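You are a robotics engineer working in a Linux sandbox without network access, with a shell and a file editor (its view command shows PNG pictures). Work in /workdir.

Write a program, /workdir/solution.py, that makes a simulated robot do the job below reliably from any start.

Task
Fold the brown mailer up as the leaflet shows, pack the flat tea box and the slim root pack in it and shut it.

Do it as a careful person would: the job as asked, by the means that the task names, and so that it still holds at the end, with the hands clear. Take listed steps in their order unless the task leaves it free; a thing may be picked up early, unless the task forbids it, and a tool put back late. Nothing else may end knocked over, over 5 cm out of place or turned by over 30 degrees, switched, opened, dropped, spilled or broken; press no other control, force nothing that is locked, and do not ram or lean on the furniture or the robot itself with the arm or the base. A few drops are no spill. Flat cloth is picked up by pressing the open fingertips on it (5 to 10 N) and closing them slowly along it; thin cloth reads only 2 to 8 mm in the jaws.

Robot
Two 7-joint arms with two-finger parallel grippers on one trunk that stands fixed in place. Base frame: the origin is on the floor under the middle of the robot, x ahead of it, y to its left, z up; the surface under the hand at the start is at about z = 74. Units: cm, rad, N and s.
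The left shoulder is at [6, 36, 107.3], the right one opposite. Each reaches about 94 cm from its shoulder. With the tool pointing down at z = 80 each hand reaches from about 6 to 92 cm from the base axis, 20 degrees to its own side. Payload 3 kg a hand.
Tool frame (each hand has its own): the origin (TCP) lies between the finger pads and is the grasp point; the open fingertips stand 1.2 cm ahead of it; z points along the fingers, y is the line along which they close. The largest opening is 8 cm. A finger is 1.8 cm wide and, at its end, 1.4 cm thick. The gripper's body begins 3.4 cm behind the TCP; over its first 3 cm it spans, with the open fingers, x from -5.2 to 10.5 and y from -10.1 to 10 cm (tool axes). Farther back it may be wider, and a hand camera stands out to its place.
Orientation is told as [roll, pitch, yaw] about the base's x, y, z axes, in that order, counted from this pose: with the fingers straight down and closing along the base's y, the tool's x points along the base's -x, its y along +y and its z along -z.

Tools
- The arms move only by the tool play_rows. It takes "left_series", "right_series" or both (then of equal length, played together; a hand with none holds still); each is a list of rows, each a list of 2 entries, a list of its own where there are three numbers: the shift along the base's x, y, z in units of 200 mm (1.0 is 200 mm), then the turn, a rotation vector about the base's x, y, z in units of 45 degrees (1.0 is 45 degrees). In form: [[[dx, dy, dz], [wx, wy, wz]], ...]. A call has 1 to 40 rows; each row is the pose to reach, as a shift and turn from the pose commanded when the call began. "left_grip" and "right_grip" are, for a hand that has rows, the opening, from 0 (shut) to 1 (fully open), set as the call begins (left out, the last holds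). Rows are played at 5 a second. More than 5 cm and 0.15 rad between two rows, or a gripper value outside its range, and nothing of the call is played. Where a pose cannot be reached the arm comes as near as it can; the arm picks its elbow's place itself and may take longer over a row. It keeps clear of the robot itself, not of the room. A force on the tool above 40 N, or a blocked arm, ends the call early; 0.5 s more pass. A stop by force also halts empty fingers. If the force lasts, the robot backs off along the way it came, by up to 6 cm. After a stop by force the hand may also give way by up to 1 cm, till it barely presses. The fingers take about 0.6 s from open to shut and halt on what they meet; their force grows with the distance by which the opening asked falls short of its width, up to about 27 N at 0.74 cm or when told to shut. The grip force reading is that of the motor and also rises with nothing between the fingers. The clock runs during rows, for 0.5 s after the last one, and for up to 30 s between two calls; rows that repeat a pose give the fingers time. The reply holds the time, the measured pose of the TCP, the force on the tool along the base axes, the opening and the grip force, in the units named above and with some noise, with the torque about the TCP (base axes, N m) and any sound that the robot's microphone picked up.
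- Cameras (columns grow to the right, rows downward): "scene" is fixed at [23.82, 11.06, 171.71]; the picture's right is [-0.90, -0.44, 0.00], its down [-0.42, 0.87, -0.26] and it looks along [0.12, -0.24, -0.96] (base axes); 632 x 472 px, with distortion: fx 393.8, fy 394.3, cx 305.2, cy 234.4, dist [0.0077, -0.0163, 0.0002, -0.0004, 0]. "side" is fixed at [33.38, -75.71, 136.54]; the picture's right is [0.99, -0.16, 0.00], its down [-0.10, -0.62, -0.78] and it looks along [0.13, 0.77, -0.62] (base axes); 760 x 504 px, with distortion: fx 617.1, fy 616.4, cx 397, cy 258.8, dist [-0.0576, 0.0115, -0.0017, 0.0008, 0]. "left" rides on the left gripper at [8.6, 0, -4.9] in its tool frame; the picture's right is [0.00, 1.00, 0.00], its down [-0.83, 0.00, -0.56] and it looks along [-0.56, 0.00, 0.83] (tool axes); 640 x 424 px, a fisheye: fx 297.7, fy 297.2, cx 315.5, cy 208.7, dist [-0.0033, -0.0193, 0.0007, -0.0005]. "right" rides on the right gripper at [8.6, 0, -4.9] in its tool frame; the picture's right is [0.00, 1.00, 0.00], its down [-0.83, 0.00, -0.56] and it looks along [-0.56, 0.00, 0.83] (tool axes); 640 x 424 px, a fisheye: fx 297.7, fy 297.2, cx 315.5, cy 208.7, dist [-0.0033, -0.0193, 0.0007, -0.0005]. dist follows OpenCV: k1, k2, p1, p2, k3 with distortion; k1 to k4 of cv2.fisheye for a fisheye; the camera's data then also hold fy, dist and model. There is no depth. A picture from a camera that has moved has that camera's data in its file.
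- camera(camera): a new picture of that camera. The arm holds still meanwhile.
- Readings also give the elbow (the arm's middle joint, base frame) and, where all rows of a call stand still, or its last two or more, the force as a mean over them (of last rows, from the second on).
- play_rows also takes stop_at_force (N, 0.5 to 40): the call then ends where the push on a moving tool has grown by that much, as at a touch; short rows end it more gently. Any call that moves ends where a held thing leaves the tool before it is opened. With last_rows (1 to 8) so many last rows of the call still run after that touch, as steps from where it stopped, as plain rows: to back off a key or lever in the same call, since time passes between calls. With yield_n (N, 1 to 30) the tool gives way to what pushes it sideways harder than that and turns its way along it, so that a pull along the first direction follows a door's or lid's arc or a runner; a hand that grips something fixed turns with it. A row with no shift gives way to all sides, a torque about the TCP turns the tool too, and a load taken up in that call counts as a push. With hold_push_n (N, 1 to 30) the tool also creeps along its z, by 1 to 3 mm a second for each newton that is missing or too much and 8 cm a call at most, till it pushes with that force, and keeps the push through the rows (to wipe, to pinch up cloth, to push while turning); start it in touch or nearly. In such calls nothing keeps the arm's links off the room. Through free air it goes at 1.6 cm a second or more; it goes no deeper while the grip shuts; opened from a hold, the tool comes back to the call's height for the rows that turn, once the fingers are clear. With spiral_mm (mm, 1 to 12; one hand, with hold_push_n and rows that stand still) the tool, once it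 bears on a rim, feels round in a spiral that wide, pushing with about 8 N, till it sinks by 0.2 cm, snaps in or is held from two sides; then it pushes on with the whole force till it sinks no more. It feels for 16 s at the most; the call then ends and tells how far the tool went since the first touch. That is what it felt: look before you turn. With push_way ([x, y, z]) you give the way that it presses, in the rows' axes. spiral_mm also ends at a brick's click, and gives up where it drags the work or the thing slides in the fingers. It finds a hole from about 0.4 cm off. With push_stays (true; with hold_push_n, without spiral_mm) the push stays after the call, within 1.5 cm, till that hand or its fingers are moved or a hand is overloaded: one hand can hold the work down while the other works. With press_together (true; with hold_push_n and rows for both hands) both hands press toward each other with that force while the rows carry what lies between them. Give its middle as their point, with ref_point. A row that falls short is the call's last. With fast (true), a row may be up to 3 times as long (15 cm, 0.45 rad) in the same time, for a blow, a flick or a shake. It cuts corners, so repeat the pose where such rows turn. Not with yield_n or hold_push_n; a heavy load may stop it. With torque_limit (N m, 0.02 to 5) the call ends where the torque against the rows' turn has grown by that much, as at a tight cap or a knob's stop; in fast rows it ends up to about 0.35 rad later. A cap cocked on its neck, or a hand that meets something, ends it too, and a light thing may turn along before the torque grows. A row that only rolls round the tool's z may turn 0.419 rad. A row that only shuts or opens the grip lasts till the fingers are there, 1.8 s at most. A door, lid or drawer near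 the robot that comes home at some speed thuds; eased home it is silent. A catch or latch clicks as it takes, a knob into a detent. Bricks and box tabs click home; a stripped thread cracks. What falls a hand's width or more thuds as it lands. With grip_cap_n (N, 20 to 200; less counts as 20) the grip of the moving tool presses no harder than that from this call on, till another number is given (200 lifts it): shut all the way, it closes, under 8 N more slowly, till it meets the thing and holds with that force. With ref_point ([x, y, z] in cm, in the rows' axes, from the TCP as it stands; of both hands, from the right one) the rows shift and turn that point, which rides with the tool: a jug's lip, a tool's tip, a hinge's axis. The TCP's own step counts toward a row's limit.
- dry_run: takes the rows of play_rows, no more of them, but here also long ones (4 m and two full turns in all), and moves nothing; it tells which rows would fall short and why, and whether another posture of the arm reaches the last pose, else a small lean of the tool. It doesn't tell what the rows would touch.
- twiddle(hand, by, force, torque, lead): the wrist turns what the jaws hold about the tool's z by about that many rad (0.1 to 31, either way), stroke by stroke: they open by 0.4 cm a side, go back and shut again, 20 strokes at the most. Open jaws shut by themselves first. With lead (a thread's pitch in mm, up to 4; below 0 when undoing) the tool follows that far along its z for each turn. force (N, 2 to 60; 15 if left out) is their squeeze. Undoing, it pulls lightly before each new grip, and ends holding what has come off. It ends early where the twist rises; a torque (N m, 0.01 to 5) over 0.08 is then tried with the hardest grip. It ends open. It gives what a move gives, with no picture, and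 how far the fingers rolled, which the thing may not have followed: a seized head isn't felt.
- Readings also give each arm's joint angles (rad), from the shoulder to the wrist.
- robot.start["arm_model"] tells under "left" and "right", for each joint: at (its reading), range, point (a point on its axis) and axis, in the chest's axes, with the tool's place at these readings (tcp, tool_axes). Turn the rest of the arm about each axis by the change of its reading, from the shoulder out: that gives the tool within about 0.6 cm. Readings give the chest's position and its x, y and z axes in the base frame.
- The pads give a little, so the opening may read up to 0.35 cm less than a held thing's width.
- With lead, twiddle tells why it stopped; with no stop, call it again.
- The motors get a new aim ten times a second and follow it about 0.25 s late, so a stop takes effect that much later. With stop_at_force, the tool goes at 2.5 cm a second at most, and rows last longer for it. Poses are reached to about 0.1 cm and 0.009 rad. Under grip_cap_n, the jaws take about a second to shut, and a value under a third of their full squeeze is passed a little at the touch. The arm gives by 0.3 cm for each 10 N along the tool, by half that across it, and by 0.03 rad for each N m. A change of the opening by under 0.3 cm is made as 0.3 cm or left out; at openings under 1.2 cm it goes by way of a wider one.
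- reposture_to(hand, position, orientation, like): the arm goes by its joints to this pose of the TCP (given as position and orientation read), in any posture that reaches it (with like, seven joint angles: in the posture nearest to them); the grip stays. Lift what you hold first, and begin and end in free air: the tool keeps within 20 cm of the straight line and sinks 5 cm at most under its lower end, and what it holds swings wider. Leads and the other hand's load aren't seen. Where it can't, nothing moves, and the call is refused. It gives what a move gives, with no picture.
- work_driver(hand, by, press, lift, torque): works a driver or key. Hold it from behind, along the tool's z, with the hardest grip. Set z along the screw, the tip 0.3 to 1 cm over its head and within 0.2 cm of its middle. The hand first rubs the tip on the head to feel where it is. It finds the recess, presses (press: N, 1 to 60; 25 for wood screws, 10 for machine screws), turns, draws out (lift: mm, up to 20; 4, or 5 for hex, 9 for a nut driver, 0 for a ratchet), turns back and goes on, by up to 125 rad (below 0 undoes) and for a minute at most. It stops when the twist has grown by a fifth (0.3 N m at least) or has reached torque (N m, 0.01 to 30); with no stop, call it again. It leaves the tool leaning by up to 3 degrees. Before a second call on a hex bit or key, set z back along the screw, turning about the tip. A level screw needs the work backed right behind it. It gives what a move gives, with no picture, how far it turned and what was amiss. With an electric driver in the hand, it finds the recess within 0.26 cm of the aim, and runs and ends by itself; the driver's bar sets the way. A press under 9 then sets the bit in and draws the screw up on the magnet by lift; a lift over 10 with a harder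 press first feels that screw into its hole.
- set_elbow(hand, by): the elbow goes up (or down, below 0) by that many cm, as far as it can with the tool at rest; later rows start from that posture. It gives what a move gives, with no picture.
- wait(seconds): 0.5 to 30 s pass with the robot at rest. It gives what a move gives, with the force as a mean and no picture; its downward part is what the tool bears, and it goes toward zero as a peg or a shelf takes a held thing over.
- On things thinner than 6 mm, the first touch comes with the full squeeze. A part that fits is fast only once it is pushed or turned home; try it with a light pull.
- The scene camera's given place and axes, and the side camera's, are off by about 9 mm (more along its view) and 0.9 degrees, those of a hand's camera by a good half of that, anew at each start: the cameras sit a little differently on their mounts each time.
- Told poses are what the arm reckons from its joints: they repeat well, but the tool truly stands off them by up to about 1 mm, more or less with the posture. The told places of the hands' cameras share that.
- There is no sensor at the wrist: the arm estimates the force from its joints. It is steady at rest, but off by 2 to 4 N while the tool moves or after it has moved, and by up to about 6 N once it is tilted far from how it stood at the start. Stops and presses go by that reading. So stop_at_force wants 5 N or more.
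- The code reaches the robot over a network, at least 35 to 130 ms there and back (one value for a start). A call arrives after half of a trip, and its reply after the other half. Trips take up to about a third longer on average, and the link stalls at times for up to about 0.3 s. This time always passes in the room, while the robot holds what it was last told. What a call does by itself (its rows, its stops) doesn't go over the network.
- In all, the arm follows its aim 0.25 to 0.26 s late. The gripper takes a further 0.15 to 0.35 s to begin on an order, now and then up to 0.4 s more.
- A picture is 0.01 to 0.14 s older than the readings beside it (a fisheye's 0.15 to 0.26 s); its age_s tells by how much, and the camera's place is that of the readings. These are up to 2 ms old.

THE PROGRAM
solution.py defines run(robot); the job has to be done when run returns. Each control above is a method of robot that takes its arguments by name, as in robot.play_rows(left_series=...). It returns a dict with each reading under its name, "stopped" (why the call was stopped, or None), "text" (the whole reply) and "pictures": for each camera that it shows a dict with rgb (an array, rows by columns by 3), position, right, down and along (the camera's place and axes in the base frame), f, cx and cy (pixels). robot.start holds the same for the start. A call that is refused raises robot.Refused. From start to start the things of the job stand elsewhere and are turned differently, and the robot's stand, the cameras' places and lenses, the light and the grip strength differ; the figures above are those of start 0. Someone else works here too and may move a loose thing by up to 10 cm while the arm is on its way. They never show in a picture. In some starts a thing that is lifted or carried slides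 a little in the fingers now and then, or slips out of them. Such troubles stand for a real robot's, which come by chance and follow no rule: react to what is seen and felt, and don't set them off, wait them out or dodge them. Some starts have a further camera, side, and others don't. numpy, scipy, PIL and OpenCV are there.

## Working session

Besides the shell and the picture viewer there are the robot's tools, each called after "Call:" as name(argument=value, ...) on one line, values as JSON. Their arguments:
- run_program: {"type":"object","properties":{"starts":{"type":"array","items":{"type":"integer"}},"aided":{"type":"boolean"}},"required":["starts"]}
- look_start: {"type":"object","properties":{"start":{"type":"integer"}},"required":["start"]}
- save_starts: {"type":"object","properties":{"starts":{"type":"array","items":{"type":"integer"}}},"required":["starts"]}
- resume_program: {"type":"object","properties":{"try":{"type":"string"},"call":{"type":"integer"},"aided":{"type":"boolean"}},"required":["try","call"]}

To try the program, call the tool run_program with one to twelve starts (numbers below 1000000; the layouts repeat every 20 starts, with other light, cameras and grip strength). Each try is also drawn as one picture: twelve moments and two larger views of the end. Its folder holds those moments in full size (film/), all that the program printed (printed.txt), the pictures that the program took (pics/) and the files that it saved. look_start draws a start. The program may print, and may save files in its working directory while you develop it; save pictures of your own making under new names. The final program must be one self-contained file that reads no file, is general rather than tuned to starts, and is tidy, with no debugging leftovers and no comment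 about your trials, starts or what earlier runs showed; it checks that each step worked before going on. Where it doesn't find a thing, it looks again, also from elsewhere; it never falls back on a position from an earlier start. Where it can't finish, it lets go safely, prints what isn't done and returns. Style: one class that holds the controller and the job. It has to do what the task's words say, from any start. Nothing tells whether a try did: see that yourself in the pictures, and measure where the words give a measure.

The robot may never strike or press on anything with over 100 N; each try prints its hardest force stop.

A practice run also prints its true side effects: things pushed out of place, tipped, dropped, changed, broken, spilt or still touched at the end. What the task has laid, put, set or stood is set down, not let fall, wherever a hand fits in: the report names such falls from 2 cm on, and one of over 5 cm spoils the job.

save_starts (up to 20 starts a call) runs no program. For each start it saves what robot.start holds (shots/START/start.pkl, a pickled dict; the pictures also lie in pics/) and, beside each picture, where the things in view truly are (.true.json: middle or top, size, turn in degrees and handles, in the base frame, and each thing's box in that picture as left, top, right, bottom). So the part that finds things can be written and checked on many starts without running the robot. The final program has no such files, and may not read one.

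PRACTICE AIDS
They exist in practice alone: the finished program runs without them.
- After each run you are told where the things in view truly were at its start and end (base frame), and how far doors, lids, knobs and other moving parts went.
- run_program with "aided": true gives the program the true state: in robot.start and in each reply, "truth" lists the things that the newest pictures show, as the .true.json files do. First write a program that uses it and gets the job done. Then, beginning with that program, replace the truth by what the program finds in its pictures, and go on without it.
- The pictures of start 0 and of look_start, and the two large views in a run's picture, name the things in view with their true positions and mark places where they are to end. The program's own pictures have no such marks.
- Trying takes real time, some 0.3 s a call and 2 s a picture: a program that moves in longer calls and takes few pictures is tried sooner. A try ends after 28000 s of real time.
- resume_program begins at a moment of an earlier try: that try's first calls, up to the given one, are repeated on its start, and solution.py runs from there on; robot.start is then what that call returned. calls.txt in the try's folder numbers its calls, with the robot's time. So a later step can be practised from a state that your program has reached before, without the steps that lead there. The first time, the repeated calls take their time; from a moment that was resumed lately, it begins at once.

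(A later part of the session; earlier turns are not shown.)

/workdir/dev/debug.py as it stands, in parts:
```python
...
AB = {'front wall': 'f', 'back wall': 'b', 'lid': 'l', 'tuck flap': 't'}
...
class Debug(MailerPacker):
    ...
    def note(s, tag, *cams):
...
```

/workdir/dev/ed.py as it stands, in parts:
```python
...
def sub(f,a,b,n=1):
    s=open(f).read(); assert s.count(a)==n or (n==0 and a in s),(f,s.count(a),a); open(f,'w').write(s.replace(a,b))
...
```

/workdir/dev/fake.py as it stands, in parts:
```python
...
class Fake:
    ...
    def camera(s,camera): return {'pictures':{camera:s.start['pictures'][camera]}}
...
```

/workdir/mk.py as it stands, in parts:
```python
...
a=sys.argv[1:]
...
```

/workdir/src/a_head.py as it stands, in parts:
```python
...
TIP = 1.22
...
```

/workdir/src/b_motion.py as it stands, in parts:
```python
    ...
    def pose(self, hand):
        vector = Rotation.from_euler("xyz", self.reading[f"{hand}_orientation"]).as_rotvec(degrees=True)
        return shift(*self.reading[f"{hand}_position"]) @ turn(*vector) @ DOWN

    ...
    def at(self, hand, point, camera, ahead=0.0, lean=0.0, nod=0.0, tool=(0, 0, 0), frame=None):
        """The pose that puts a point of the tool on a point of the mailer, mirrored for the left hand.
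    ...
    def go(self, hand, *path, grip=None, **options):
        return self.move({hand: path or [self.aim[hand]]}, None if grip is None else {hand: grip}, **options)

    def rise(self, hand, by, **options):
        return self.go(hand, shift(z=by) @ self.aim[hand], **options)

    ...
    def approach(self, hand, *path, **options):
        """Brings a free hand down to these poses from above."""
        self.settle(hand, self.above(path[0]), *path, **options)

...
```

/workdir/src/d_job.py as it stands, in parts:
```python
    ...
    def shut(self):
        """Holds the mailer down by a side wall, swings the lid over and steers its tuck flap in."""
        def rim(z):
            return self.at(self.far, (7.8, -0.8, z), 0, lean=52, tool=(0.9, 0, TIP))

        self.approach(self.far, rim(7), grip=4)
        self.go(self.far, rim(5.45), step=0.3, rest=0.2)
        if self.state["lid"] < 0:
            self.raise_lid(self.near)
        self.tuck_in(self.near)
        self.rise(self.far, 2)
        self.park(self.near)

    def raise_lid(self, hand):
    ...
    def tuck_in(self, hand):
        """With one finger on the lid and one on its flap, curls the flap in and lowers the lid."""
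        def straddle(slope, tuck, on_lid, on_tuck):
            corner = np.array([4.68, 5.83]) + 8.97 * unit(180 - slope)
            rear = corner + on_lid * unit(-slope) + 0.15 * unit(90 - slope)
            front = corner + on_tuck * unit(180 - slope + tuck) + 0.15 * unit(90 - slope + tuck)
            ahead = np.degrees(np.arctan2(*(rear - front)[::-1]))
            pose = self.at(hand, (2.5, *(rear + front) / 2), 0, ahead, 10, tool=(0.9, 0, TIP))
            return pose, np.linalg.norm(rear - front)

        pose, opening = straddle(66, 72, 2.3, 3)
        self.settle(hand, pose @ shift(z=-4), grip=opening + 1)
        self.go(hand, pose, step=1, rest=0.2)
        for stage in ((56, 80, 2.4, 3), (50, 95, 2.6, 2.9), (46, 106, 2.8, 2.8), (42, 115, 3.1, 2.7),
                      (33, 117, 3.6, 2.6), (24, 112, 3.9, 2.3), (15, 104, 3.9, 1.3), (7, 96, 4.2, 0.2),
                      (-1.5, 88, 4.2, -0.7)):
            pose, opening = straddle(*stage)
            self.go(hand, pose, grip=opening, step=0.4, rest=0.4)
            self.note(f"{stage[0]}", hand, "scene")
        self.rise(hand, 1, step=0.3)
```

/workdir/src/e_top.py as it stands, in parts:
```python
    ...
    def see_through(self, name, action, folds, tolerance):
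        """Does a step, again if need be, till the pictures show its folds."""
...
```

```bash
cd /workdir && cat src/e_top.py mk.py dev/debug.py dev/t2.py dev/ed.py; ls runs | tail -8; ls dev
```

```text
    # ---------------------------------------------------------------- the job

    def steps(self):
        """The job in the leaflet's order: each step's name, action, the folds it leaves and their tolerance."""
        yield "find the mailer", self.survey, {}, 0
        yield "stand the front wall up", self.fold_front, {"front": 80}, 15
        yield "fold the back wall and the tuck flap", self.fold_back, {"back": 75, "lid": -72, "tuck": 70}, 20
        for side in (self.near, self.far):
            folds = {f"{side} {panel}": 90 for panel in ("front ear", "back ear", "outer", "top", "inner")}
            yield f"lock the {side} wall", partial(self.lock_side, side), folds | {"front": 88, "back": 88}, 25
        for level, name in enumerate(GOODS):
            yield f"pack the {name}", partial(self.pack, name, level), {}, 0
        for side in SIDES:
            yield f"fold the {side} wing", partial(self.fold_wing, side), {f"{side} wing": 94}, 12
        yield "shut the lid", self.shut, {"lid": 90, "tuck": 90}, 10

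    def attempt(self, name, action):
        try:
            action()
        except (RuntimeError, self.robot.Refused) as trouble:
            print(f"{name}: {trouble}")
            self.note("trouble", "scene")
            return False
        return True

    def withdraw(self, hand):
        """Lets go of whatever the hand holds and backs away from it."""
        self.aim[hand] = self.pose(hand)
        if self.aim[hand][2, 3] < HEIGHT + 25:
            self.go(hand, grip=self.width(hand) + 0.6 if self.width(hand) > 4.2 else 8, rest=0.8, grip_cap_n=200)
            self.back_off(hand, 8, step=1)

    def see_through(self, name, action, folds, tolerance):
        """Does a step, again if need be, till the pictures show its folds."""
        for _ in range(4):
            done = self.attempt(name, action)
            if not done:
                for hand in SIDES:
                    self.attempt("let go", partial(self.withdraw, hand))
            if self.bench is None or not self.attempt(name, partial(self.overview, folds)):
                return False
            if done and all(abs(self.state[fold] - angle) < tolerance for fold, angle in folds.items()):
                return True
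        return False

    def run(self):
        steps = self.steps()
        for step in steps:
            if not self.see_through(*step):
                print("Not done:", ", ".join(name for name, *_ in (step, *steps)))
                return
        print("The mailer is folded, packed and shut.")


def run(robot):
    MailerPacker(robot).run()
#!/usr/bin/env python3
"""mk.py [trial.py [RUN tag N]] : no args = final program"""
import sys,glob,re
s=''.join(open(f).read() for f in sorted(glob.glob('/workdir/src/*.py')))
a=sys.argv[1:]
if a:
    s+=open('/workdir/dev/debug.py').read()+open(a[0]).read()
    s+='\nKEPT=%r\nN0=%s\n'%((open(glob.glob(f'/workdir/runs/{a[1]}*/**/keep_{a[2]}.pkl',recursive=True)[0],'rb').read(),a[3]) if len(a)>1 else (None,0))
else: s=re.sub(r'(?m)^ *self\.note\(.*\n','',s)
open('/workdir/solution.py','w').write(s); compile(s,'s','exec')


import pickle, traceback
np.set_printoptions(precision=2, suppress=True, linewidth=200)
class Spy:
    def __init__(s, r): s.r = r; s.log = []; s.start = r.start; s.Refused = r.Refused; s.truth = {}; s.n = 0
    def __getattr__(s, k):
        def f(**a):
            o = getattr(s.r, k)(**a); s.n += 1
            for t in o.get('truth') or []: s.truth[t['name'].replace('brown mailer ', '')] = t
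            if 'left_joint angles' in o and k != 'dry_run':
                s.log.append({'n': s.n, **{q: v for q, v in o.items() if q not in ('pictures', 'truth', 'text')}})
                e = [l[:150] for l in o['text'].split('\n') if not l.startswith(('left_', 'right_', 'chest', 't:', 'left joints', 'right joints')) and 'as much as was asked' not in l and 'stops so far' not in l]
                if e: print('  >>', s.n, o['t'], e)
            return o
        return f
AB = {'front wall': 'f', 'back wall': 'b', 'lid': 'l', 'tuck flap': 't'}
for _s in SIDES:
    for _k, _a in (('front ear', 'fe'), ('back ear', 'be'), ('outer wall', 'o'), ('wall top', 'p'), ('inner wall', 'i'), ('lid wing', 'w')): AB[f'{_s} {_k}'] = _s[0].upper() + _a
class Debug(MailerPacker):
    quiet = ()
    def __init__(s, robot):
        super().__init__(Spy(robot)); s.shown = {}
    def note(s, tag, *cams):
        if s.quiet is True or tag in s.quiet: return
        for c in cams: s.robot.camera(camera=c)
        T, s.robot.truth = s.robot.truth, {}
        out = f"{s.robot.n} {tag}"; m = T.get('brown mailer')
        if m:
            e = apply(np.linalg.inv(s.box), m['centre']); out += f" e({e[0]:.2f},{e[1]:.2f},{wrap(m['yaw']-s.state['yaw']):.1f})" + (f" tilt{m['tilt']}" if m['tilt'] else '')
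        for wall, key in (('back wall', 'back'), ('front wall', 'front')):
            kids = [k for k in T if k.endswith(key + ' ear')]
            if m and wall not in T and kids:
                st = {**s.state, 'x': m['centre'][0], 'y': m['centre'][1], 'yaw': m['yaw'], kids[0]: T[kids[0]]['now']}
                T[wall] = {'now': min(range(40, 110), key=lambda b: np.linalg.norm(apply(s.frames({**st, key: b})[kids[0]], [-2.75, 2.0, 0]) - T[kids[0]]['centre']))}
        for k, a in AB.items():
            if k in T and abs(T[k]['now'] - s.shown.get(k, 0)) > 1.5: s.shown[k] = T[k]['now']; out += f" {a}{T[k]['now']:.0f}"
        for h in SIDES:
            F = s.box[:3, :3].T @ s.reading[h + '_contact_force']
            if np.linalg.norm(F) > 6.5: out += f" F{h[0]}({F[0]:.0f},{F[1]:.0f},{F[2]:.0f})"
        print(out)
    def true_box(s):
        s.robot.camera(camera='scene'); s.robot.camera(camera='left'); m=s.robot.truth['brown mailer']; s.state.update(x=m['centre'][0],y=m['centre'][1],yaw=m['yaw'])
    def rest_of_job(s):
        for i,st in enumerate(s.steps()):
            if i==getattr(s,'done',0)-1 and getattr(s,'redo',0): s.overview(st[2]); s.redo=0; s.keep(str(i))
            if i<getattr(s,'done',0): continue
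            if not s.see_through(*st): print('FAILED',st[0]); return
            s.done=i+1; s.keep(str(i))
        print('ALL DONE')
    def keep(s, tag=''):
        print('KEEP', tag, s.robot.n, s.reading['t'])
        pickle.dump({k: v for k, v in s.__dict__.items() if k not in ('robot', 'rim', 'reading')}, open(f'keep_{tag}.pkl', 'wb'))
def run(robot):
    if KEPT: robot.start = {**robot.start, **robot.wait(seconds=0.5)}
    d = Debug(robot)
    if KEPT: d.__dict__.update(pickle.loads(KEPT)); d.robot.n = N0 + 1
    try: trial(d)
    except Exception: print("EXC", [f"{f.name}:{f.lineno}" for f in traceback.extract_tb(__import__("sys").exc_info()[2])[2:]], traceback.format_exc().split("\n")[-2][:200])
    pickle.dump(d.robot.log, open('log.pkl', 'wb'))
def trial(d): d.rest_of_job()
import os; os.chdir('/workdir')
A,B,C,D,F=['src/'+f for f in ('a_head.py','b_motion.py','c_vision.py','d_job.py','e_top.py')]
def sub(f,a,b,n=1):
    s=open(f).read(); assert s.count(a)==n or (n==0 and a in s),(f,s.count(a),a); open(f,'w').write(s.replace(a,b))
def cut(f,a,b,new):
    s=open(f).read(); i=s.index(a); j=s.index(b,i+1) if b else len(s); open(f,'w').write(s[:i]+new+s[j:])
054_start7
055_start18
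056_start18
057_start18
058_start18
059_start18
060_start18
061_start18
c1.py
c2.py
calls.sh
chain.py
debug.py
e1.py
e10.py
e11.py
e12.py
e13.py
e14.py
e15.py
e16.py
e17.py
e18.py
e19.py
e2.py
e20.py
e21.py
e22.py
e23.py
e24.py
e25.py
e3.py
e4.py
e5.py
e6.py
e7.py
e8.py
e9.py
ed.py
edge0.py
edges.py
fake.py
g1.py
gaps.py
geo.py
k1.py
k2.py
k3.py
k4.py
kin.py
lg.py
lib.py
model.py
mont.py
off.py
ops.py
ops_046.py
post.py
t1.py
t2.py
t3.py
tab.py
v1.py
```

```bash
cd /workdir && ls runs/061_start18 runs/061_start18/film runs/061_start18/pics | head -90; cat runs/061_start18/printed.txt | tail -40; ls start0/pics; ls runs/*.png 2>/dev/null | tail -3
```

```text
runs/061_start18:
calls.txt
film
film.png
keep_9.pkl
log.pkl
pics
printed.txt
solution.py

runs/061_start18/film:
00_442s.png
01_493s.png
02_551s.png
03_581s.png
04_645s.png
05_663s.png
06_673s.png
07_677s.png
08_681s.png
09_683s.png
10_686s.png
11_699s.png

runs/061_start18/pics:
385_right.json
385_right.png
393_left.json
393_left.png
394_scene.json
394_scene.png
396_left.json
396_left.png
397_scene.json
397_scene.png
401_left.json
401_left.png
402_scene.json
402_scene.png
404_left.json
404_left.png
405_scene.json
405_scene.png
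407_left.json
407_left.png
408_scene.json
408_scene.png
410_left.json
410_left.png
411_scene.json
411_scene.png
413_left.json
413_left.png
414_scene.json
414_scene.png
416_left.json
416_left.png
417_scene.json
417_scene.png
419_left.json
419_left.png
420_scene.json
420_scene.png
422_left.json
422_left.png
423_scene.json
423_scene.png
425_left.json
425_left.png
426_scene.json
426_scene.png
433_scene.json
433_scene.png
434_left.json
434_left.png
435_right.json
435_right.png
339 flip e(-0.09,-0.28,1.6) b91 l40 Fr(-0,-1,13)
342 rest e(-0.09,-0.28,1.6) l9 Fr(-0,-0,12)
347 56 e(-0.09,-0.38,1.6) l30 t88 Fr(1,-1,12)
350 50 e(-0.09,-0.38,1.6) l37 t103 Fr(1,-1,12)
353 46 e(-0.09,-0.28,1.6) l41 t112 Fr(1,-1,11)
356 42 e(-0.09,-0.28,1.6) l45 t118 Fr(1,-1,11)
359 33 e(-0.09,-0.28,1.6) l54 t122 Fr(1,-1,11)
362 24 e(-0.09,-0.18,0.6) l63 t117 Fr(2,-1,9)
365 15 e(-0.19,-0.28,1.6) l70 t114 Fr(3,-1,9)
368 7 e(-0.19,-0.28,0.6) b89 l80 t97 Fl(-4,-4,11) Fr(4,-1,9)
371 -1.5 e(-0.19,-0.18,0.6) l92 t88 Fl(1,-1,7) Fr(3,-1,9)
380 measured 2 0.016 90 88 83 86 e(-0.00,0.02,-0.3) l87 t93
KEEP 9 380 698.4
ALL DONE
000_left.json
000_left.png
000_right.json
000_right.png
000_scene.json
000_scene.png
000_side.json
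000_side.png
```

View /workdir/runs/061_start18/film.png

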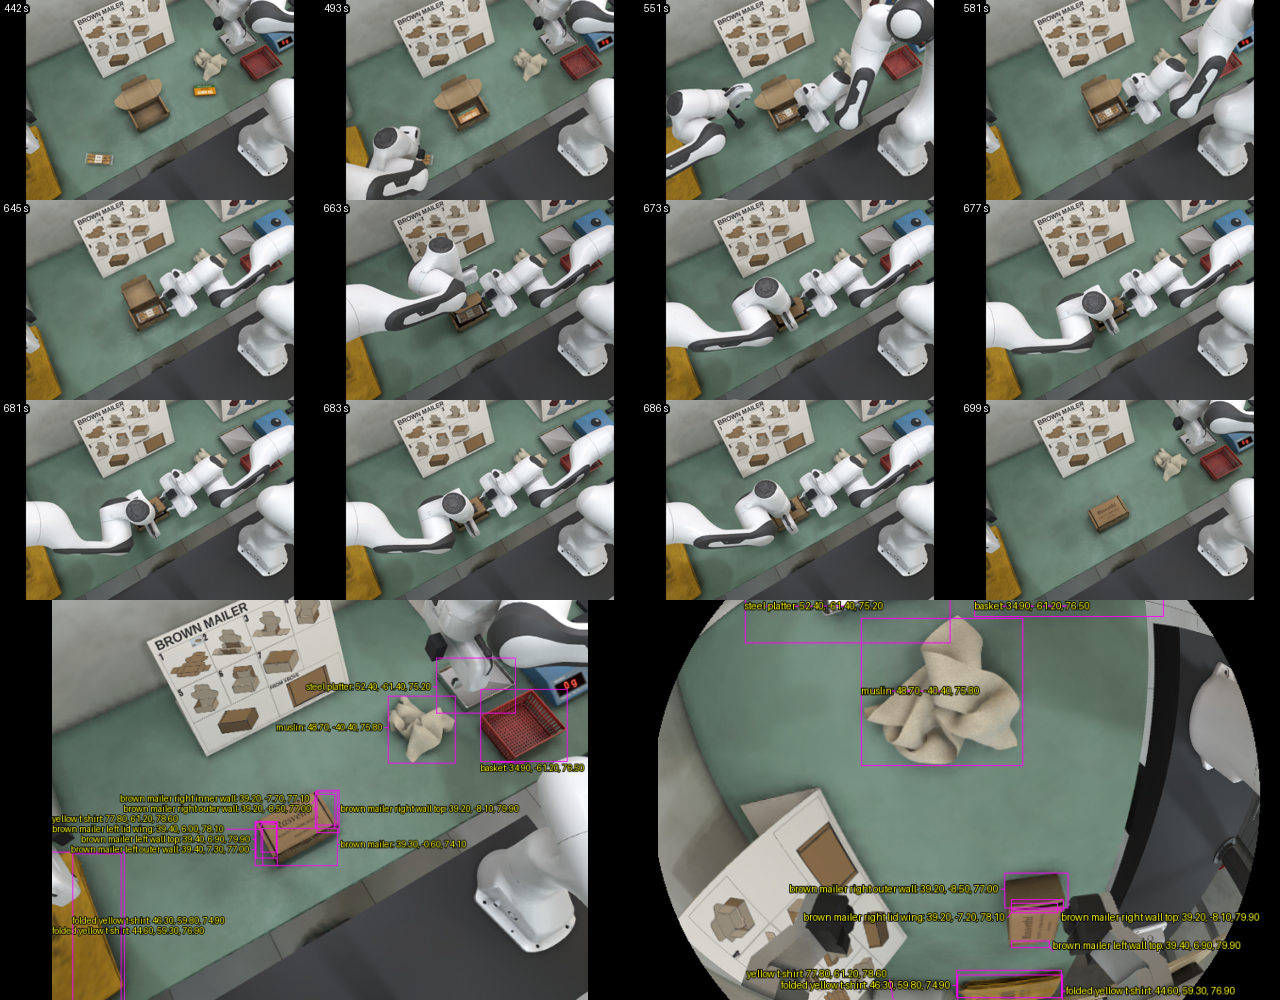

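View /workdir/start0/pics/000_side.png

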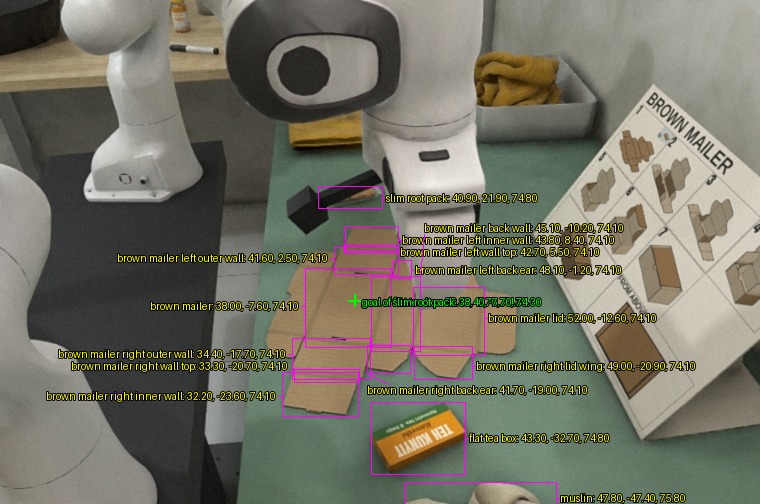

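```bash
cd /workdir && cat > dev/t4.py <<'E'
def trial(d):
    h=d.near
    def lid(tag):
        d.robot.truth={}
        for c in ('scene',d.far): d.robot.camera(camera=c)
        T=d.robot.truth
        print(d.robot.n,tag,{AB[k]:T[k]['now'] for k in ('lid','tuck flap','back wall','front wall','left lid wing','right lid wing') if k in T},d.reading[h+'_contact_force'],round(d.pose(h)[2,3]-74-TIP,2))
    lid('start')
    d.go(h,rest=8);d.go(h,rest=8); lid('later')
    def f(z,y=-2.5): return d.at(h,(0,y,z),0,lean=25,tool=(0.9,0,TIP))
    d.approach(h,f(8),grip=0)
    for z,t in ((5.95,3),(5.7,3),(5.3,3),(4.9,3)):
        d.go(h,f(6.6),f(z),step=0.3,rest=t); lid(f'press {z}')
        d.go(h,f(7.5),step=0.3,rest=1); lid('up')
        d.go(h,rest=8); lid('later')
E
./mk.py dev/t4.py 061 9 380
```

```text
(no output)
```

Call:
resume_program(try="061_start18", call=380, aided=true)

```text
start 18: the program ran to its end; ended at 798 s after 50 calls; force stops 0; side effects: none; picture: runs/062_start18/film.png
truly, at the start (base frame, cm): brown mailer middle [42.0, 3.2, 74.1], turned -107.0 degrees; flat tea box middle [43.3, -25.8, 74.8], turned 24.0 degrees; brown mailer inside top [42.4, 3.1, 74.3], turned -107.0 degrees; slim root pack middle [32.5, 27.4, 74.8], turned 57.0 degrees; brown mailer right lid wing middle [53.5, -9.6, 74.1], turned to 0.0 degrees (shut 90.0, open 0.0); brown mailer right back ear middle [46.2, -8.0, 74.1], turned to 0.0 degrees (shut 90.0, open 0.0); brown mailer right inner wall middle [36.9, -13.0, 74.1], turned to -0.0 degrees (shut 90.0, open 0.0); brown mailer right wall top middle [37.9, -10.0, 74.1], turned to -0.0 degrees (shut 90.0, open 0.0); brown mailer right outer wall middle [38.8, -7.0, 74.1], turned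 to -0.0 degrees (shut 90.0, open 0.0); muslin middle [48.7, -40.4, 75.8], its own corners [[57.9, -41.8, 74.5], [53.9, -35.1, 74.1], [40.8, -33.8, 74.1], [45.4, -50.1, 74.1]], 23% lying open; brown mailer lid middle [56.2, -1.2, 74.1], turned to -0.0 degrees (shut 90.0, open 0.0); brown mailer back wall middle [49.2, 1.0, 74.1], turned to -0.0 degrees (shut 90.0, open 0.0); brown mailer left inner wall middle [47.1, 19.4, 74.1], turned to -0.0 degrees (shut 90.0, open 0.0); brown mailer tuck flap middle [62.8, -3.3, 74.1], turned to -0.0 degrees (shut 90.0, open 0.0); brown mailer right front ear middle [32.2, -3.6, 74.1], turned to -0.0 degrees (shut 90.0, open 0.0); brown mailer left wall top middle [46.2, 16.5, 74.1], turned to -0.0 degrees (shut 90.0, open 0.0)
truly, at the end (base frame, cm): brown mailer middle [39.3, -0.7, 74.1], turned -91.0 degrees; flat tea box middle [39.4, -0.4, 75.1], turned 89.0 degrees; slim root pack middle [39.2, -0.9, 76.8], turned 85.0 degrees; brown mailer lid middle [39.3, -0.7, 79.6], turned to 91.5 degrees (shut 90.0, open 0.0); brown mailer tuck flap middle [34.9, -0.6, 76.9], turned to 88.1 degrees (shut 90.0, open 0.0); brown mailer front wall middle [34.6, -0.6, 77.0], turned to 89.1 degrees (shut 90.0, open 0.0); brown mailer right wall top middle [39.2, -8.2, 79.9], turned to 90.0 degrees (shut 90.0, open 0.0); brown mailer right lid wing middle [39.4, -7.3, 77.6], turned to 92.8 degrees (shut 90.0, open 0.0); brown mailer left wall top middle [39.4, 6.9, 79.9], turned to 88.3 degrees (shut 90.0, open 0.0); brown mailer left lid wing middle [39.6, 6.0, 77.6], turned to 92.2 degrees (shut 90.0, open 0.0); brown mailer back wall middle [43.9, -0.7, 77.0], turned to 91.3 degrees (shut 90.0, open 0.0); brown mailer right inner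 wall middle [39.2, -7.8, 77.1], turned to 89.3 degrees (shut 90.0, open 0.0); brown mailer left inner wall middle [39.4, 6.5, 77.1], turned to 91.0 degrees (shut 90.0, open 0.0); brown mailer right outer wall middle [39.2, -8.5, 77.0], turned to 89.5 degrees (shut 90.0, open 0.0); brown mailer left outer wall middle [39.4, 7.2, 77.0], turned to 89.5 degrees (shut 90.0, open 0.0); muslin middle [48.7, -40.4, 75.8], its own corners [[57.9, -41.8, 74.5], [53.9, -35.1, 74.1], [40.8, -33.8, 74.1], [45.4, -50.1, 74.1]], 23% lying open
truly, parts that move: brown mailer right lid wing turns from 90 (shut) to 0 (open) degrees: 0 at the start, 0 to 93.1 on the way, 92.8 at the end; brown mailer right back ear turns from 90 (shut) to 0 (open) degrees: 0 at the start, 0 to 0 on the way, 0 at the end; brown mailer right inner wall turns from 90 (shut) to 0 (open) degrees: -0 at the start, -0 to 89.3 on the way, 89.3 at the end; brown mailer right wall top turns from 90 (shut) to 0 (open) degrees: -0 at the start, -0 to 90.1 on the way, 90 at the end; brown mailer right outer wall turns from 90 (shut) to 0 (open) degrees: -0 at the start, -0 to 90.4 on the way, 89.5 at the end; brown mailer lid turns from 90 (shut) to 0 (open) degrees: -0 at the start, -74.7 to 91.5 on the way, 91.5 at the end; brown mailer back wall turns from 90 (shut) to 0 (open) degrees: -0 at the start, -0 to 91.4 on the way, 91.3 at the end; brown mailer left inner wall turns from 90 (shut) to 0 (open) degrees: -0 at the start, -0 to 91 on the way, 91 at the end
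383 start {'Lw': 92.2, 'Rw': 92.9} [0.0, 0.3, 1.5] 25.76
389 later {'Lw': 92.2, 'Rw': 92.9} [0.0, 0.4, 1.5] 25.76
393 press 5.95 {'l': 89.9, 't': 89.6, 'b': 90.2, 'f': 89.5, 'Lw': 92.2, 'Rw': 92.9} [-0.5, -0.5, 2.8] 6.28
396 up {'l': 89.9, 't': 89.6, 'b': 90.2, 'f': 89.5, 'Lw': 92.2, 'Rw': 92.9} [0.0, 0.1, -0.1] 7.82
400 later {'l': 89.9, 't': 89.6, 'b': 90.2, 'f': 89.5, 'Lw': 92.2, 'Rw': 92.9} [-0.1, 0.2, 0.0] 7.82
403 press 5.7 {'l': 91.5, 't': 88.0, 'b': 90.3, 'f': 89.5, 'Lw': 92.2, 'Rw': 92.9} [-1.2, 0.8, 2.9] 6.08
406 up {'l': 91.5, 't': 88.0, 'b': 90.3, 'f': 89.5, 'Lw': 92.2, 'Rw': 92.9} [0.5, 0.1, 0.8] 7.84
410 later {'l': 91.5, 't': 88.0, 'b': 90.3, 'f': 89.5, 'Lw': 92.2, 'Rw': 92.9} [0.6, 0.1, 0.7] 7.84
413 press 5.3 {'l': 91.5, 't': 88.1, 'b': 91.4, 'f': 89.1, 'Lw': 92.2, 'Rw': 92.9} [-0.8, 1.1, 10.6] 5.91
416 up {'l': 91.5, 't': 88.1, 'b': 91.3, 'f': 89.1, 'Lw': 92.2, 'Rw': 92.8} [-0.6, 1.1, 0.6] 7.84
420 later {'l': 91.5, 't': 88.1, 'b': 91.3, 'f': 89.1, 'Lw': 92.2, 'Rw': 92.8} [-0.7, 1.1, 0.5] 7.84
423 press 4.9 {'l': 91.5, 't': 88.1, 'b': 91.4, 'f': 89.1, 'Lw': 92.2, 'Rw': 92.8} [-0.2, 4.0, 20.5] 5.89
426 up {'l': 91.5, 't': 88.1, 'b': 91.3, 'f': 89.1, 'Lw': 92.2, 'Rw': 92.8} [1.1, -0.1, 0.5] 7.79
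430 later {'l': 91.5, 't': 88.1, 'b': 91.3, 'f': 89.1, 'Lw': 92.2, 'Rw': 92.8} [1.2, -0.2, 0.2] 7.79
```

```bash
cd /workdir
python3 - <<'E'
exec(open('/workdir/dev/ed.py').read())
sub(D,'''        self.tuck_in(self.near)
        self.rise(self.far, 2)
''','''        self.tuck_in(self.near)
        self.press_lid(self.near)
        self.rise(self.far, 2)
''')
sub(D,'''        self.rise(hand, 1, step=0.3)
''','''        self.rise(hand, 2, step=0.3)

    def press_lid(self, hand):
        def finger(z):
            return self.at(hand, (1, -2.5, z), 0, lean=10, tool=(0.9, 0, TIP))

        self.go(hand, finger(8), grip=0, rest=0.6)
        self.go(hand, finger(5.4), step=0.2, rest=1)
        self.note("pressed", hand)
        self.go(hand, finger(8), step=0.3)
''')
sub('dev/debug.py','import pickle, traceback\n','''import pickle, traceback, builtins
def print(*a, loud=False):
    with open('notes.txt', 'a') as f: builtins.print(*a, file=f)
    if loud or not (str(a[0])[0].isdigit() or str(a[0]).startswith(('KEEP', '  >>'))): builtins.print(*a)
''')
E
cat > dev/t2.py <<'E'
def trial(d):
    d.tries=1
    d.rest_of_job()
E
python3 - <<'E'
exec(open('/workdir/dev/ed.py').read())
sub('dev/debug.py','''    def rest_of_job(s):
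''','''    def see_through(s,name,action,*a):
        n=[0]
        def act():
            n[0]+=1
            if n[0]>getattr(s,'tries',9) and 'pack' not in name: raise ValueError('no retry '+name)
            action()
        return super().see_through(name,act,*a)
    def rest_of_job(s):
''')
E
./mk.py dev/t2.py && timeout 500 python3 dev/post.py | tail -5
```

```text
shut:864 l lim x2 16:0.09/2 12:0.09/2
fold_front:573 l hull x8 3:1.42/18 6:1.42/18 7:1.42/18
fold_front:579 r hull x8 3:0.60/16 10:0.60/16 7:0.97/16
fold_front:580 r hull x8 3:0.99/16 10:0.99/16 7:1.37/16
fold_back:633 r hull x8 3:1.32/10 6:1.32/10 7:1.32/10
```

Call:
run_program(starts=[0,14,3,7], aided=true)

```text
start 0: the program ran to its end; ended at 522 s after 293 calls; force stops 0; side effects: none; picture: runs/063_start0/film.png
truly, at the start (base frame, cm): brown mailer middle [38.0, -7.6, 74.1], turned -110.0 degrees; flat tea box middle [43.3, -32.7, 74.8], turned -162.0 degrees; brown mailer inside top [38.4, -7.7, 74.3], turned -110.0 degrees; slim root pack middle [40.9, 21.9, 74.8], turned -169.0 degrees; brown mailer right lid wing middle [49.0, -20.9, 74.1], turned to 0.0 degrees (shut 90.0, open 0.0); muslin middle [47.8, -47.4, 75.8], its own corners [[56.9, -49.3, 74.5], [53.3, -42.4, 74.1], [40.3, -40.4, 74.1], [44.0, -56.9, 74.1]], 23% lying open; brown mailer right back ear middle [41.7, -19.0, 74.1], turned to 0.0 degrees (shut 90.0, open 0.0); brown mailer right inner wall middle [32.2, -23.6, 74.1], turned to -0.0 degrees (shut 90.0, open 0.0); brown mailer right wall top middle [33.3, -20.7, 74.1], turned to -0.0 degrees (shut 90.0, open 0.0); brown mailer right outer wall middle [34.4, -17.7, 74.1], turned to -0.0 degrees (shut 90.0, open 0.0); brown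 mailer left inner wall middle [43.8, 8.4, 74.1], turned to -0.0 degrees (shut 90.0, open 0.0); brown mailer left wall top middle [42.7, 5.5, 74.1], turned to -0.0 degrees (shut 90.0, open 0.0); brown mailer lid middle [52.0, -12.6, 74.1], turned to -0.0 degrees (shut 90.0, open 0.0); brown mailer left back ear middle [48.1, -1.2, 74.1], turned to 0.0 degrees (shut 90.0, open 0.0); brown mailer back wall middle [45.1, -10.2, 74.1], turned to -0.0 degrees (shut 90.0, open 0.0); brown mailer left outer wall middle [41.6, 2.5, 74.1], turned to -0.0 degrees (shut 90.0, open 0.0)
truly, at the end (base frame, cm): brown mailer middle [41.3, -0.9, 74.1], turned -93.0 degrees; flat tea box middle [41.4, -0.9, 75.1], turned -93.0 degrees; brown mailer inside top [41.7, -0.9, 74.3], turned -93.0 degrees; slim root pack middle [32.1, 23.2, 74.8], turned -165.0 degrees; muslin middle [47.8, -47.4, 75.8], its own corners [[56.9, -49.3, 74.5], [53.3, -42.4, 74.1], [40.3, -40.4, 74.1], [44.0, -56.9, 74.1]], 23% lying open; folded yellow t-shirt middle [49.2, 52.3, 76.9], turned -93.0 degrees; folded yellow t-shirt middle [51.0, 52.7, 74.9], turned -95.0 degrees; brown mailer right lid wing middle [49.9, -10.1, 81.0], turned to 0.0 degrees (shut 90.0, open 0.0); brown mailer left lid wing middle [50.8, 7.4, 81.0], turned to -1.5 degrees (shut 90.0, open 0.0); brown mailer right wall top middle [40.9, -8.4, 79.9], turned to 90.1 degrees (shut 90.0, open 0.0); steel platter middle [50.3, -68.6, 75.2], turned -94.0 degrees; brown mailer right back ear middle [43.6, -8.5, 76.9], turned to 89.4 degrees (shut 90.0, open 0.0); brown mailer right outer wall middle [40.9, -8.7, 77.0], turned to 89.5 degrees (shut 90.0, open 0.0); brown mailer left wall top middle [41.7, 6.6, 79.9], turned to 84.2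 degrees (shut 90.0, open 0.0); basket middle [32.9, -67.4, 76.5], turned -94.0 degrees; brown mailer right inner wall middle [41.0, -8.0, 77.1], turned to 89.2 degrees (shut 90.0, open 0.0)
truly, parts that move: brown mailer right lid wing turns from 90 (shut) to 0 (open) degrees: 0 at the start, 0 to 0 on the way, 0 at the end; brown mailer right back ear turns from 90 (shut) to 0 (open) degrees: 0 at the start, -9.6 to 139.3 on the way, 89.4 at the end; brown mailer right inner wall turns from 90 (shut) to 0 (open) degrees: -0 at the start, -0 to 98.8 on the way, 89.2 at the end; brown mailer right wall top turns from 90 (shut) to 0 (open) degrees: -0 at the start, -2.3 to 98 on the way, 90.1 at the end; brown mailer right outer wall turns from 90 (shut) to 0 (open) degrees: -0 at the start, -0 to 90.4 on the way, 89.5 at the end; brown mailer left inner wall turns from 90 (shut) to 0 (open) degrees: -0 at the start, -0 to 109.3 on the way, 95 at the end; brown mailer left wall top turns from 90 (shut) to 0 (open) degrees: -0 at the start, -3.3 to 99.3 on the way, 84.2 at the end; brown mailer lid turns from 90 (shut) to 0 (open) degrees: -0 at the start, -123.2 to 0.1 on the way, -73.4 at the end
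pack the root pack: the root pack has been moved
pack the root pack: the root pack has been moved
pack the root pack: the root pack has been moved
pack the root pack: the root pack has been moved
FAILED pack the root pack

start 14: the program ran to its end; ended at 669 s after 367 calls; force stops 0; side effects: none; picture: runs/063_start14/film.png
truly, at the start (base frame, cm): brown mailer middle [44.5, -4.6, 74.1], turned -162.0 degrees; flat tea box middle [35.3, -33.4, 74.8], turned -31.0 degrees; brown mailer inside top [44.6, -5.0, 74.3], turned -162.0 degrees; slim root pack middle [41.2, 25.3, 74.8], turned -9.0 degrees; brown mailer tuck flap middle [51.3, -25.3, 74.1], turned to -0.0 degrees (shut 90.0, open 0.0); brown mailer lid middle [49.1, -18.7, 74.1], turned to -0.0 degrees (shut 90.0, open 0.0); brown mailer left lid wing middle [57.4, -16.0, 74.1], turned to 0.0 degrees (shut 90.0, open 0.0); brown mailer right lid wing middle [40.8, -21.4, 74.1], turned to 0.0 degrees (shut 90.0, open 0.0); brown mailer back wall middle [46.8, -11.8, 74.1], turned to -0.0 degrees (shut 90.0, open 0.0); muslin middle [51.0, -44.6, 75.8], its own corners [[60.2, -46.0, 74.5], [56.2, -39.3, 74.1], [43.1, -38.1, 74.1], [47.8, -54.3, 74.1]], 23% lying open; brown mailer left back ear middle [55.8, -8.7, 74.1], turned to 0.0 degrees (shut 90.0, open 0.0); leaflet middle [73.8, 2.2, 87.3], turned -77.0 degrees; brown mailer right back ear middle [37.8, -14.5, 74.1], turned to 0.0 degrees (shut 90.0, open 0.0); brown mailer left outer wall middle [54.7, -1.3, 74.1], turned to -0.0 degrees (shut 90.0, open 0.0); brown mailer left wall top middle [57.7, -0.3, 74.1], turned to -0.0 degrees (shut 90.0, open 0.0); brown mailer left inner wall middle [60.7, 0.6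, 74.1], turned to -0.0 degrees (shut 90.0, open 0.0)
truly, at the end (base frame, cm): brown mailer middle [41.9, 0.6, 74.1], turned -91.0 degrees; flat tea box middle [42.2, 0.4, 75.1], turned -91.0 degrees; slim root pack middle [42.5, 0.8, 76.8], turned -81.0 degrees; muslin middle [51.0, -44.6, 75.8], its own corners [[60.2, -46.0, 74.5], [56.2, -39.3, 74.1], [43.1, -38.1, 74.1], [47.8, -54.3, 74.1]], 23% lying open; folded yellow t-shirt middle [46.5, 55.1, 76.9], turned -89.0 degrees; folded yellow t-shirt middle [48.2, 55.6, 74.9], turned -92.0 degrees; basket middle [37.3, -65.5, 76.5], turned -90.0 degrees; steel platter middle [54.8, -65.6, 75.2], turned -90.0 degrees; brown mailer left wall top middle [42.1, 8.1, 79.9], turned to 90.0 degrees (shut 90.0, open 0.0); brown mailer right wall top middle [41.8, -7.0, 79.9], turned to 85.7 degrees (shut 90.0, open 0.0); brown mailer left outer wall middle [42.1, 8.4, 77.0], turned to 89.5 degrees (shut 90.0, open 0.0); brown mailer left back ear middle [44.7, 8.0, 76.8], turned to 89.4 degrees (shut 90.0, open 0.0); brown mailer left inner wall middle [42.1, 7.7, 77.1], turned to 89.2 degrees (shut 90.0, open 0.0); brown mailer left lid wing middle [42.2, 7.3, 77.6], turned to 89.7 degrees (shut 90.0, open 0.0); brown mailer left front ear middle [39.4, 8.1, 76.9], turned to 89.4 degrees (shut 90.0, open 0.0); brown mailer right outer wall middle [41.8, -7.3, 77.0], turned to 89.5 degrees (shut 90.0, open 0.0)
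truly, parts that move: brown mailer tuck flap turns from 90 (shut) to 0 (open) degrees: -0 at the start, -0 to 127.3 on the way, 88.1 at the end; brown mailer lid turns from 90 (shut) to 0 (open) degrees: -0 at the start, -123.2 to 91.5 on the way, 91.5 at the end; brown mailer left lid wing turns from 90 (shut) to 0 (open) degrees: 0 at the start, -1.5 to 160.4 on the way, 89.7 at the end; brown mailer right lid wing turns from 90 (shut) to 0 (open) degrees: 0 at the start, 0 to 161.2 on the way, 93.4 at the end; brown mailer back wall turns from 90 (shut) to 0 (open) degrees: -0 at the start, -7 to 139.8 on the way, 91.2 at the end; brown mailer left back ear turns from 90 (shut) to 0 (open) degrees: 0 at the start, -10.5 to 155.3 on the way, 89.4 at the end; brown mailer right back ear turns from 90 (shut) to 0 (open) degrees: 0 at the start, -10.5 to 140.7 on the way, 89.4 at the end; brown mailer left outer wall turns from 90 (shut) to 0 (open) degrees: -0 at the start, -0 to 90.5 on the way, 89.5 at the end
ALL DONE

start 3: the program ran to its end; ended at 74 s after 41 calls; force stops 1, the hardest at 40 N; side effects: none; picture: runs/063_start3/film.png
truly, at the start (base frame, cm): brown mailer middle [49.5, 6.9, 74.1], turned -18.0 degrees; flat tea box middle [47.6, -12.0, 74.8], turned -146.0 degrees; brown mailer inside top [49.7, 7.3, 74.3], turned -18.0 degrees; slim root pack middle [39.8, 36.9, 74.8], turned 113.0 degrees; muslin middle [61.8, -27.7, 75.8], its own corners [[71.1, -28.2, 74.5], [66.5, -22.0, 74.1], [53.3, -22.0, 74.1], [59.5, -37.7, 74.1]], 23% lying open; brown mailer right front ear middle [56.2, -3.1, 74.1], turned to -0.0 degrees (shut 90.0, open 0.0); brown mailer left lid wing middle [45.9, 23.7, 74.1], turned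 to 0.0 degrees (shut 90.0, open 0.0); brown mailer tuck flap middle [56.4, 27.6, 74.1], turned to -0.0 degrees (shut 90.0, open 0.0); brown mailer front wall middle [47.2, -0.2, 74.1], turned to 0.0 degrees (shut 90.0, open 0.0); brown mailer lid middle [54.2, 21.0, 74.1], turned to -0.0 degrees (shut 90.0, open 0.0); brown mailer right wall top middle [62.7, 2.5, 74.1], turned to -0.0 degrees (shut 90.0, open 0.0); brown mailer right outer wall middle [59.7, 3.5, 74.1], turned to -0.0 degrees (shut 90.0, open 0.0); brown mailer right inner wall middle [65.7, 1.5, 74.1], turned to -0.0 degrees (shut 90.0, open 0.0); brown mailer left back ear middle [42.9, 16.8, 74.1], turned to 0.0 degrees (shut 90.0, open 0.0); brown mailer back wall middle [51.9, 14.0, 74.1], turned to -0.0 degrees (shut 90.0, open 0.0); brown mailer right lid wing middle [62.5, 18.2, 74.1], turned to 0.0 degrees (shut 90.0, open 0.0)
truly, at the end (base frame, cm): brown mailer middle [45.9, 10.4, 74.2], turned -18.0 degrees; flat tea box middle [47.6, -12.0, 74.8], turned -146.0 degrees; brown mailer inside top [46.0, 10.8, 74.3], turned -18.0 degrees; slim root pack middle [39.9, 37.0, 74.8], turned 113.0 degrees; basket middle [50.1, -49.8, 76.5], turned -85.0 degrees; brown mailer tuck flap middle [52.6, 31.1, 74.2], turned to 0.0 degrees (shut 90.0, open 0.0); brown mailer left lid wing middle [42.1, 27.2, 74.2], turned to 0.2 degrees (shut 90.0, open 0.0); brown mailer lid middle [50.5, 24.5, 74.2], turned to -0.0 degrees (shut 90.0, open 0.0); muslin middle [61.8, -27.7, 75.8], its own corners [[71.1, -28.2, 74.5], [66.5, -22.0, 74.1], [53.3, -22.0, 74.1], [59.5, -37.7, 74.1]], 23% lying open; steel platter middle [67.5, -48.3, 75.2], turned -85.0 degrees; brown mailer left back ear middle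 [39.1, 20.4, 74.2], turned to 0.0 degrees (shut 90.0, open 0.0); brown mailer right lid wing middle [58.8, 21.8, 74.2], turned to -0.0 degrees (shut 90.0, open 0.0); brown mailer back wall middle [48.2, 17.6, 74.2], turned to -0.0 degrees (shut 90.0, open 0.0); brown mailer right back ear middle [57.2, 14.5, 74.2], turned to -0.0 degrees (shut 90.0, open 0.0); folded yellow t-shirt middle [48.1, 71.1, 76.9], turned -84.0 degrees; brown mailer left outer wall middle [35.7, 13.7, 74.2], turned to 0.0 degrees (shut 90.0, open 0.0)
truly, parts that move: brown mailer right front ear turns from 90 (shut) to 0 (open) degrees: -0 at the start, -0 to -0 on the way, -0 at the end; brown mailer left lid wing turns from 90 (shut) to 0 (open) degrees: 0 at the start, -0.1 to 0.2 on the way, 0.2 at the end; brown mailer tuck flap turns from 90 (shut) to 0 (open) degrees: -0 at the start, -0 to -0 on the way, 0 at the end; brown mailer front wall turns from 90 (shut) to 0 (open) degrees: 0 at the start, 0 to 0 on the way, 0 at the end; brown mailer lid turns from 90 (shut) to 0 (open) degrees: -0 at the start, -0 to -0 on the way, -0 at the end; brown mailer right wall top turns from 90 (shut) to 0 (open) degrees: -0 at the start, -0 to -0 on the way, 0 at the end; brown mailer right outer wall turns from 90 (shut) to 0 (open) degrees: -0 at the start, -0 to 0.1 on the way, 0 at the end; brown mailer right inner wall turns from 90 (shut) to 0 (open) degrees: -0 at the start, -0 to -0 on the way, 0 at the end
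stand the front wall up: an arm was held up
EXC ['rest_of_job:1028', 'see_through:1023', 'see_through:950', 'attempt:933', 'act:1021'] ValueError: no retry stand the front wall up

start 7: the program ran to its end; ended at 720 s after 387 calls; force stops 0; side effects: none; picture: runs/063_start7/film.png
truly, at the start (base frame, cm): brown mailer middle [38.2, 4.0, 74.1], turned -115.0 degrees; flat tea box middle [38.8, -24.9, 74.8], turned -175.0 degrees; brown mailer inside top [38.6, 3.9, 74.3], turned -115.0 degrees; slim root pack middle [42.1, 33.3, 74.8], turned -136.0 degrees; brown mailer right lid wing middle [48.0, -10.2, 74.1], turned to 0.0 degrees (shut 90.0, open 0.0); brown mailer tuck flap middle [58.0, -5.2, 74.1], turned to -0.0 degrees (shut 90.0, open 0.0); brown mailer left inner wall middle [45.4, 19.4, 74.1], turned to -0.0 degrees (shut 90.0, open 0.0); brown mailer lid middle [51.7, -2.2, 74.1], turned to -0.0 degrees (shut 90.0, open 0.0); brown mailer right back ear middle [40.9, -7.7, 74.1], turned to 0.0 degrees (shut 90.0, open 0.0); brown mailer left wall top middle [44.1, 16.6, 74.1], turned to -0.0 degrees (shut 90.0, open 0.0); brown mailer back wall middle [45.0, 0.9, 74.1], turned to -0.0 degrees (shut 90.0, open 0.0); brown mailer left outer wall middle [42.7, 13.7, 74.1], turned to -0.0 degrees (shut 90.0, open 0.0); muslin middle [50.9, -36.2, 75.8], its own corners [[60.2, -37.4, 74.5], [56.0, -30.7, 74.1], [42.9, -29.8, 74.1], [47.9, -46.0, 74.1]], 23% lying open; brown mailer left back ear middle [48.9, 9.5, 74.1], turned to 0.0 degrees (shut 90.0, open 0.0); leaflet middle [74.1, 3.6, 87.3], turned -96.0 degrees; brown mailer right outer wall middle [33.7, -5.7, 74.1], turned to -0.0 degrees (shut 90.0, open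 0.0)
truly, at the end (base frame, cm): brown mailer middle [41.0, 0.1, 74.1], turned -88.0 degrees; flat tea box middle [41.2, 0.3, 75.1], turned -87.0 degrees; brown mailer inside top [41.4, 0.2, 74.3], turned -88.0 degrees; slim root pack middle [41.0, 0.1, 76.8], turned -88.0 degrees; muslin middle [50.9, -36.2, 75.8], its own corners [[60.2, -37.4, 74.5], [56.0, -30.7, 74.1], [42.9, -29.8, 74.1], [47.9, -46.0, 74.1]], 23% lying open; steel platter middle [55.1, -57.1, 75.2], turned -89.0 degrees; basket middle [37.6, -57.3, 76.5], turned -89.0 degrees; folded yellow t-shirt middle [44.6, 63.4, 76.9], turned -88.0 degrees; folded yellow t-shirt middle [46.3, 63.9, 74.9], turned -91.0 degrees; brown mailer left wall top middle [40.7, 7.7, 79.9], turned to 83.0 degrees (shut 90.0, open 0.0); brown mailer right wall top middle [41.3, -7.4, 79.9], turned to 88.8 degrees (shut 90.0, open 0.0); brown mailer left outer wall middle [40.7, 8.0, 77.0], turned to 89.5 degrees (shut 90.0, open 0.0); brown mailer left back ear middle [43.3, 7.7, 76.8], turned to 89.4 degrees (shut 90.0, open 0.0); brown mailer right outer wall middle [41.3, -7.7, 77.0], turned to 89.5 degrees (shut 90.0, open 0.0); brown mailer left inner wall middle [40.8, 7.3, 77.2], turned to 96.2 degrees (shut 90.0, open 0.0); brown mailer right back ear middle [43.9, -7.3, 76.8], turned to 89.4 degrees (shut 90.0, open 0.0)
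truly, parts that move: brown mailer right lid wing turns from 90 (shut) to 0 (open) degrees: 0 at the start, -0.8 to 160.9 on the way, 92 at the end; brown mailer tuck flap turns from 90 (shut) to 0 (open) degrees: -0 at the start, -0 to 128.2 on the way, 88.1 at the end; brown mailer left inner wall turns from 90 (shut) to 0 (open) degrees: -0 at the start, -0 to 107.9 on the way, 96.2 at the end; brown mailer lid turns from 90 (shut) to 0 (open) degrees: -0 at the start, -123.3 to 91.5 on the way, 91.5 at the end; brown mailer right back ear turns from 90 (shut) to 0 (open) degrees: 0 at the start, -10.6 to 161.4 on the way, 89.4 at the end; brown mailer left wall top turns from 90 (shut) to 0 (open) degrees: -0 at the start, -3.1 to 99 on the way, 83 at the end; brown mailer back wall turns from 90 (shut) to 0 (open) degrees: -0 at the start, -7.1 to 139.8 on the way, 91.2 at the end; brown mailer left outer wall turns from 90 (shut) to 0 (open) degrees: -0 at the start, -0 to 90.4 on the way, 89.5 at the end
pack the root pack: the root pack has slipped
ALL DONE
```

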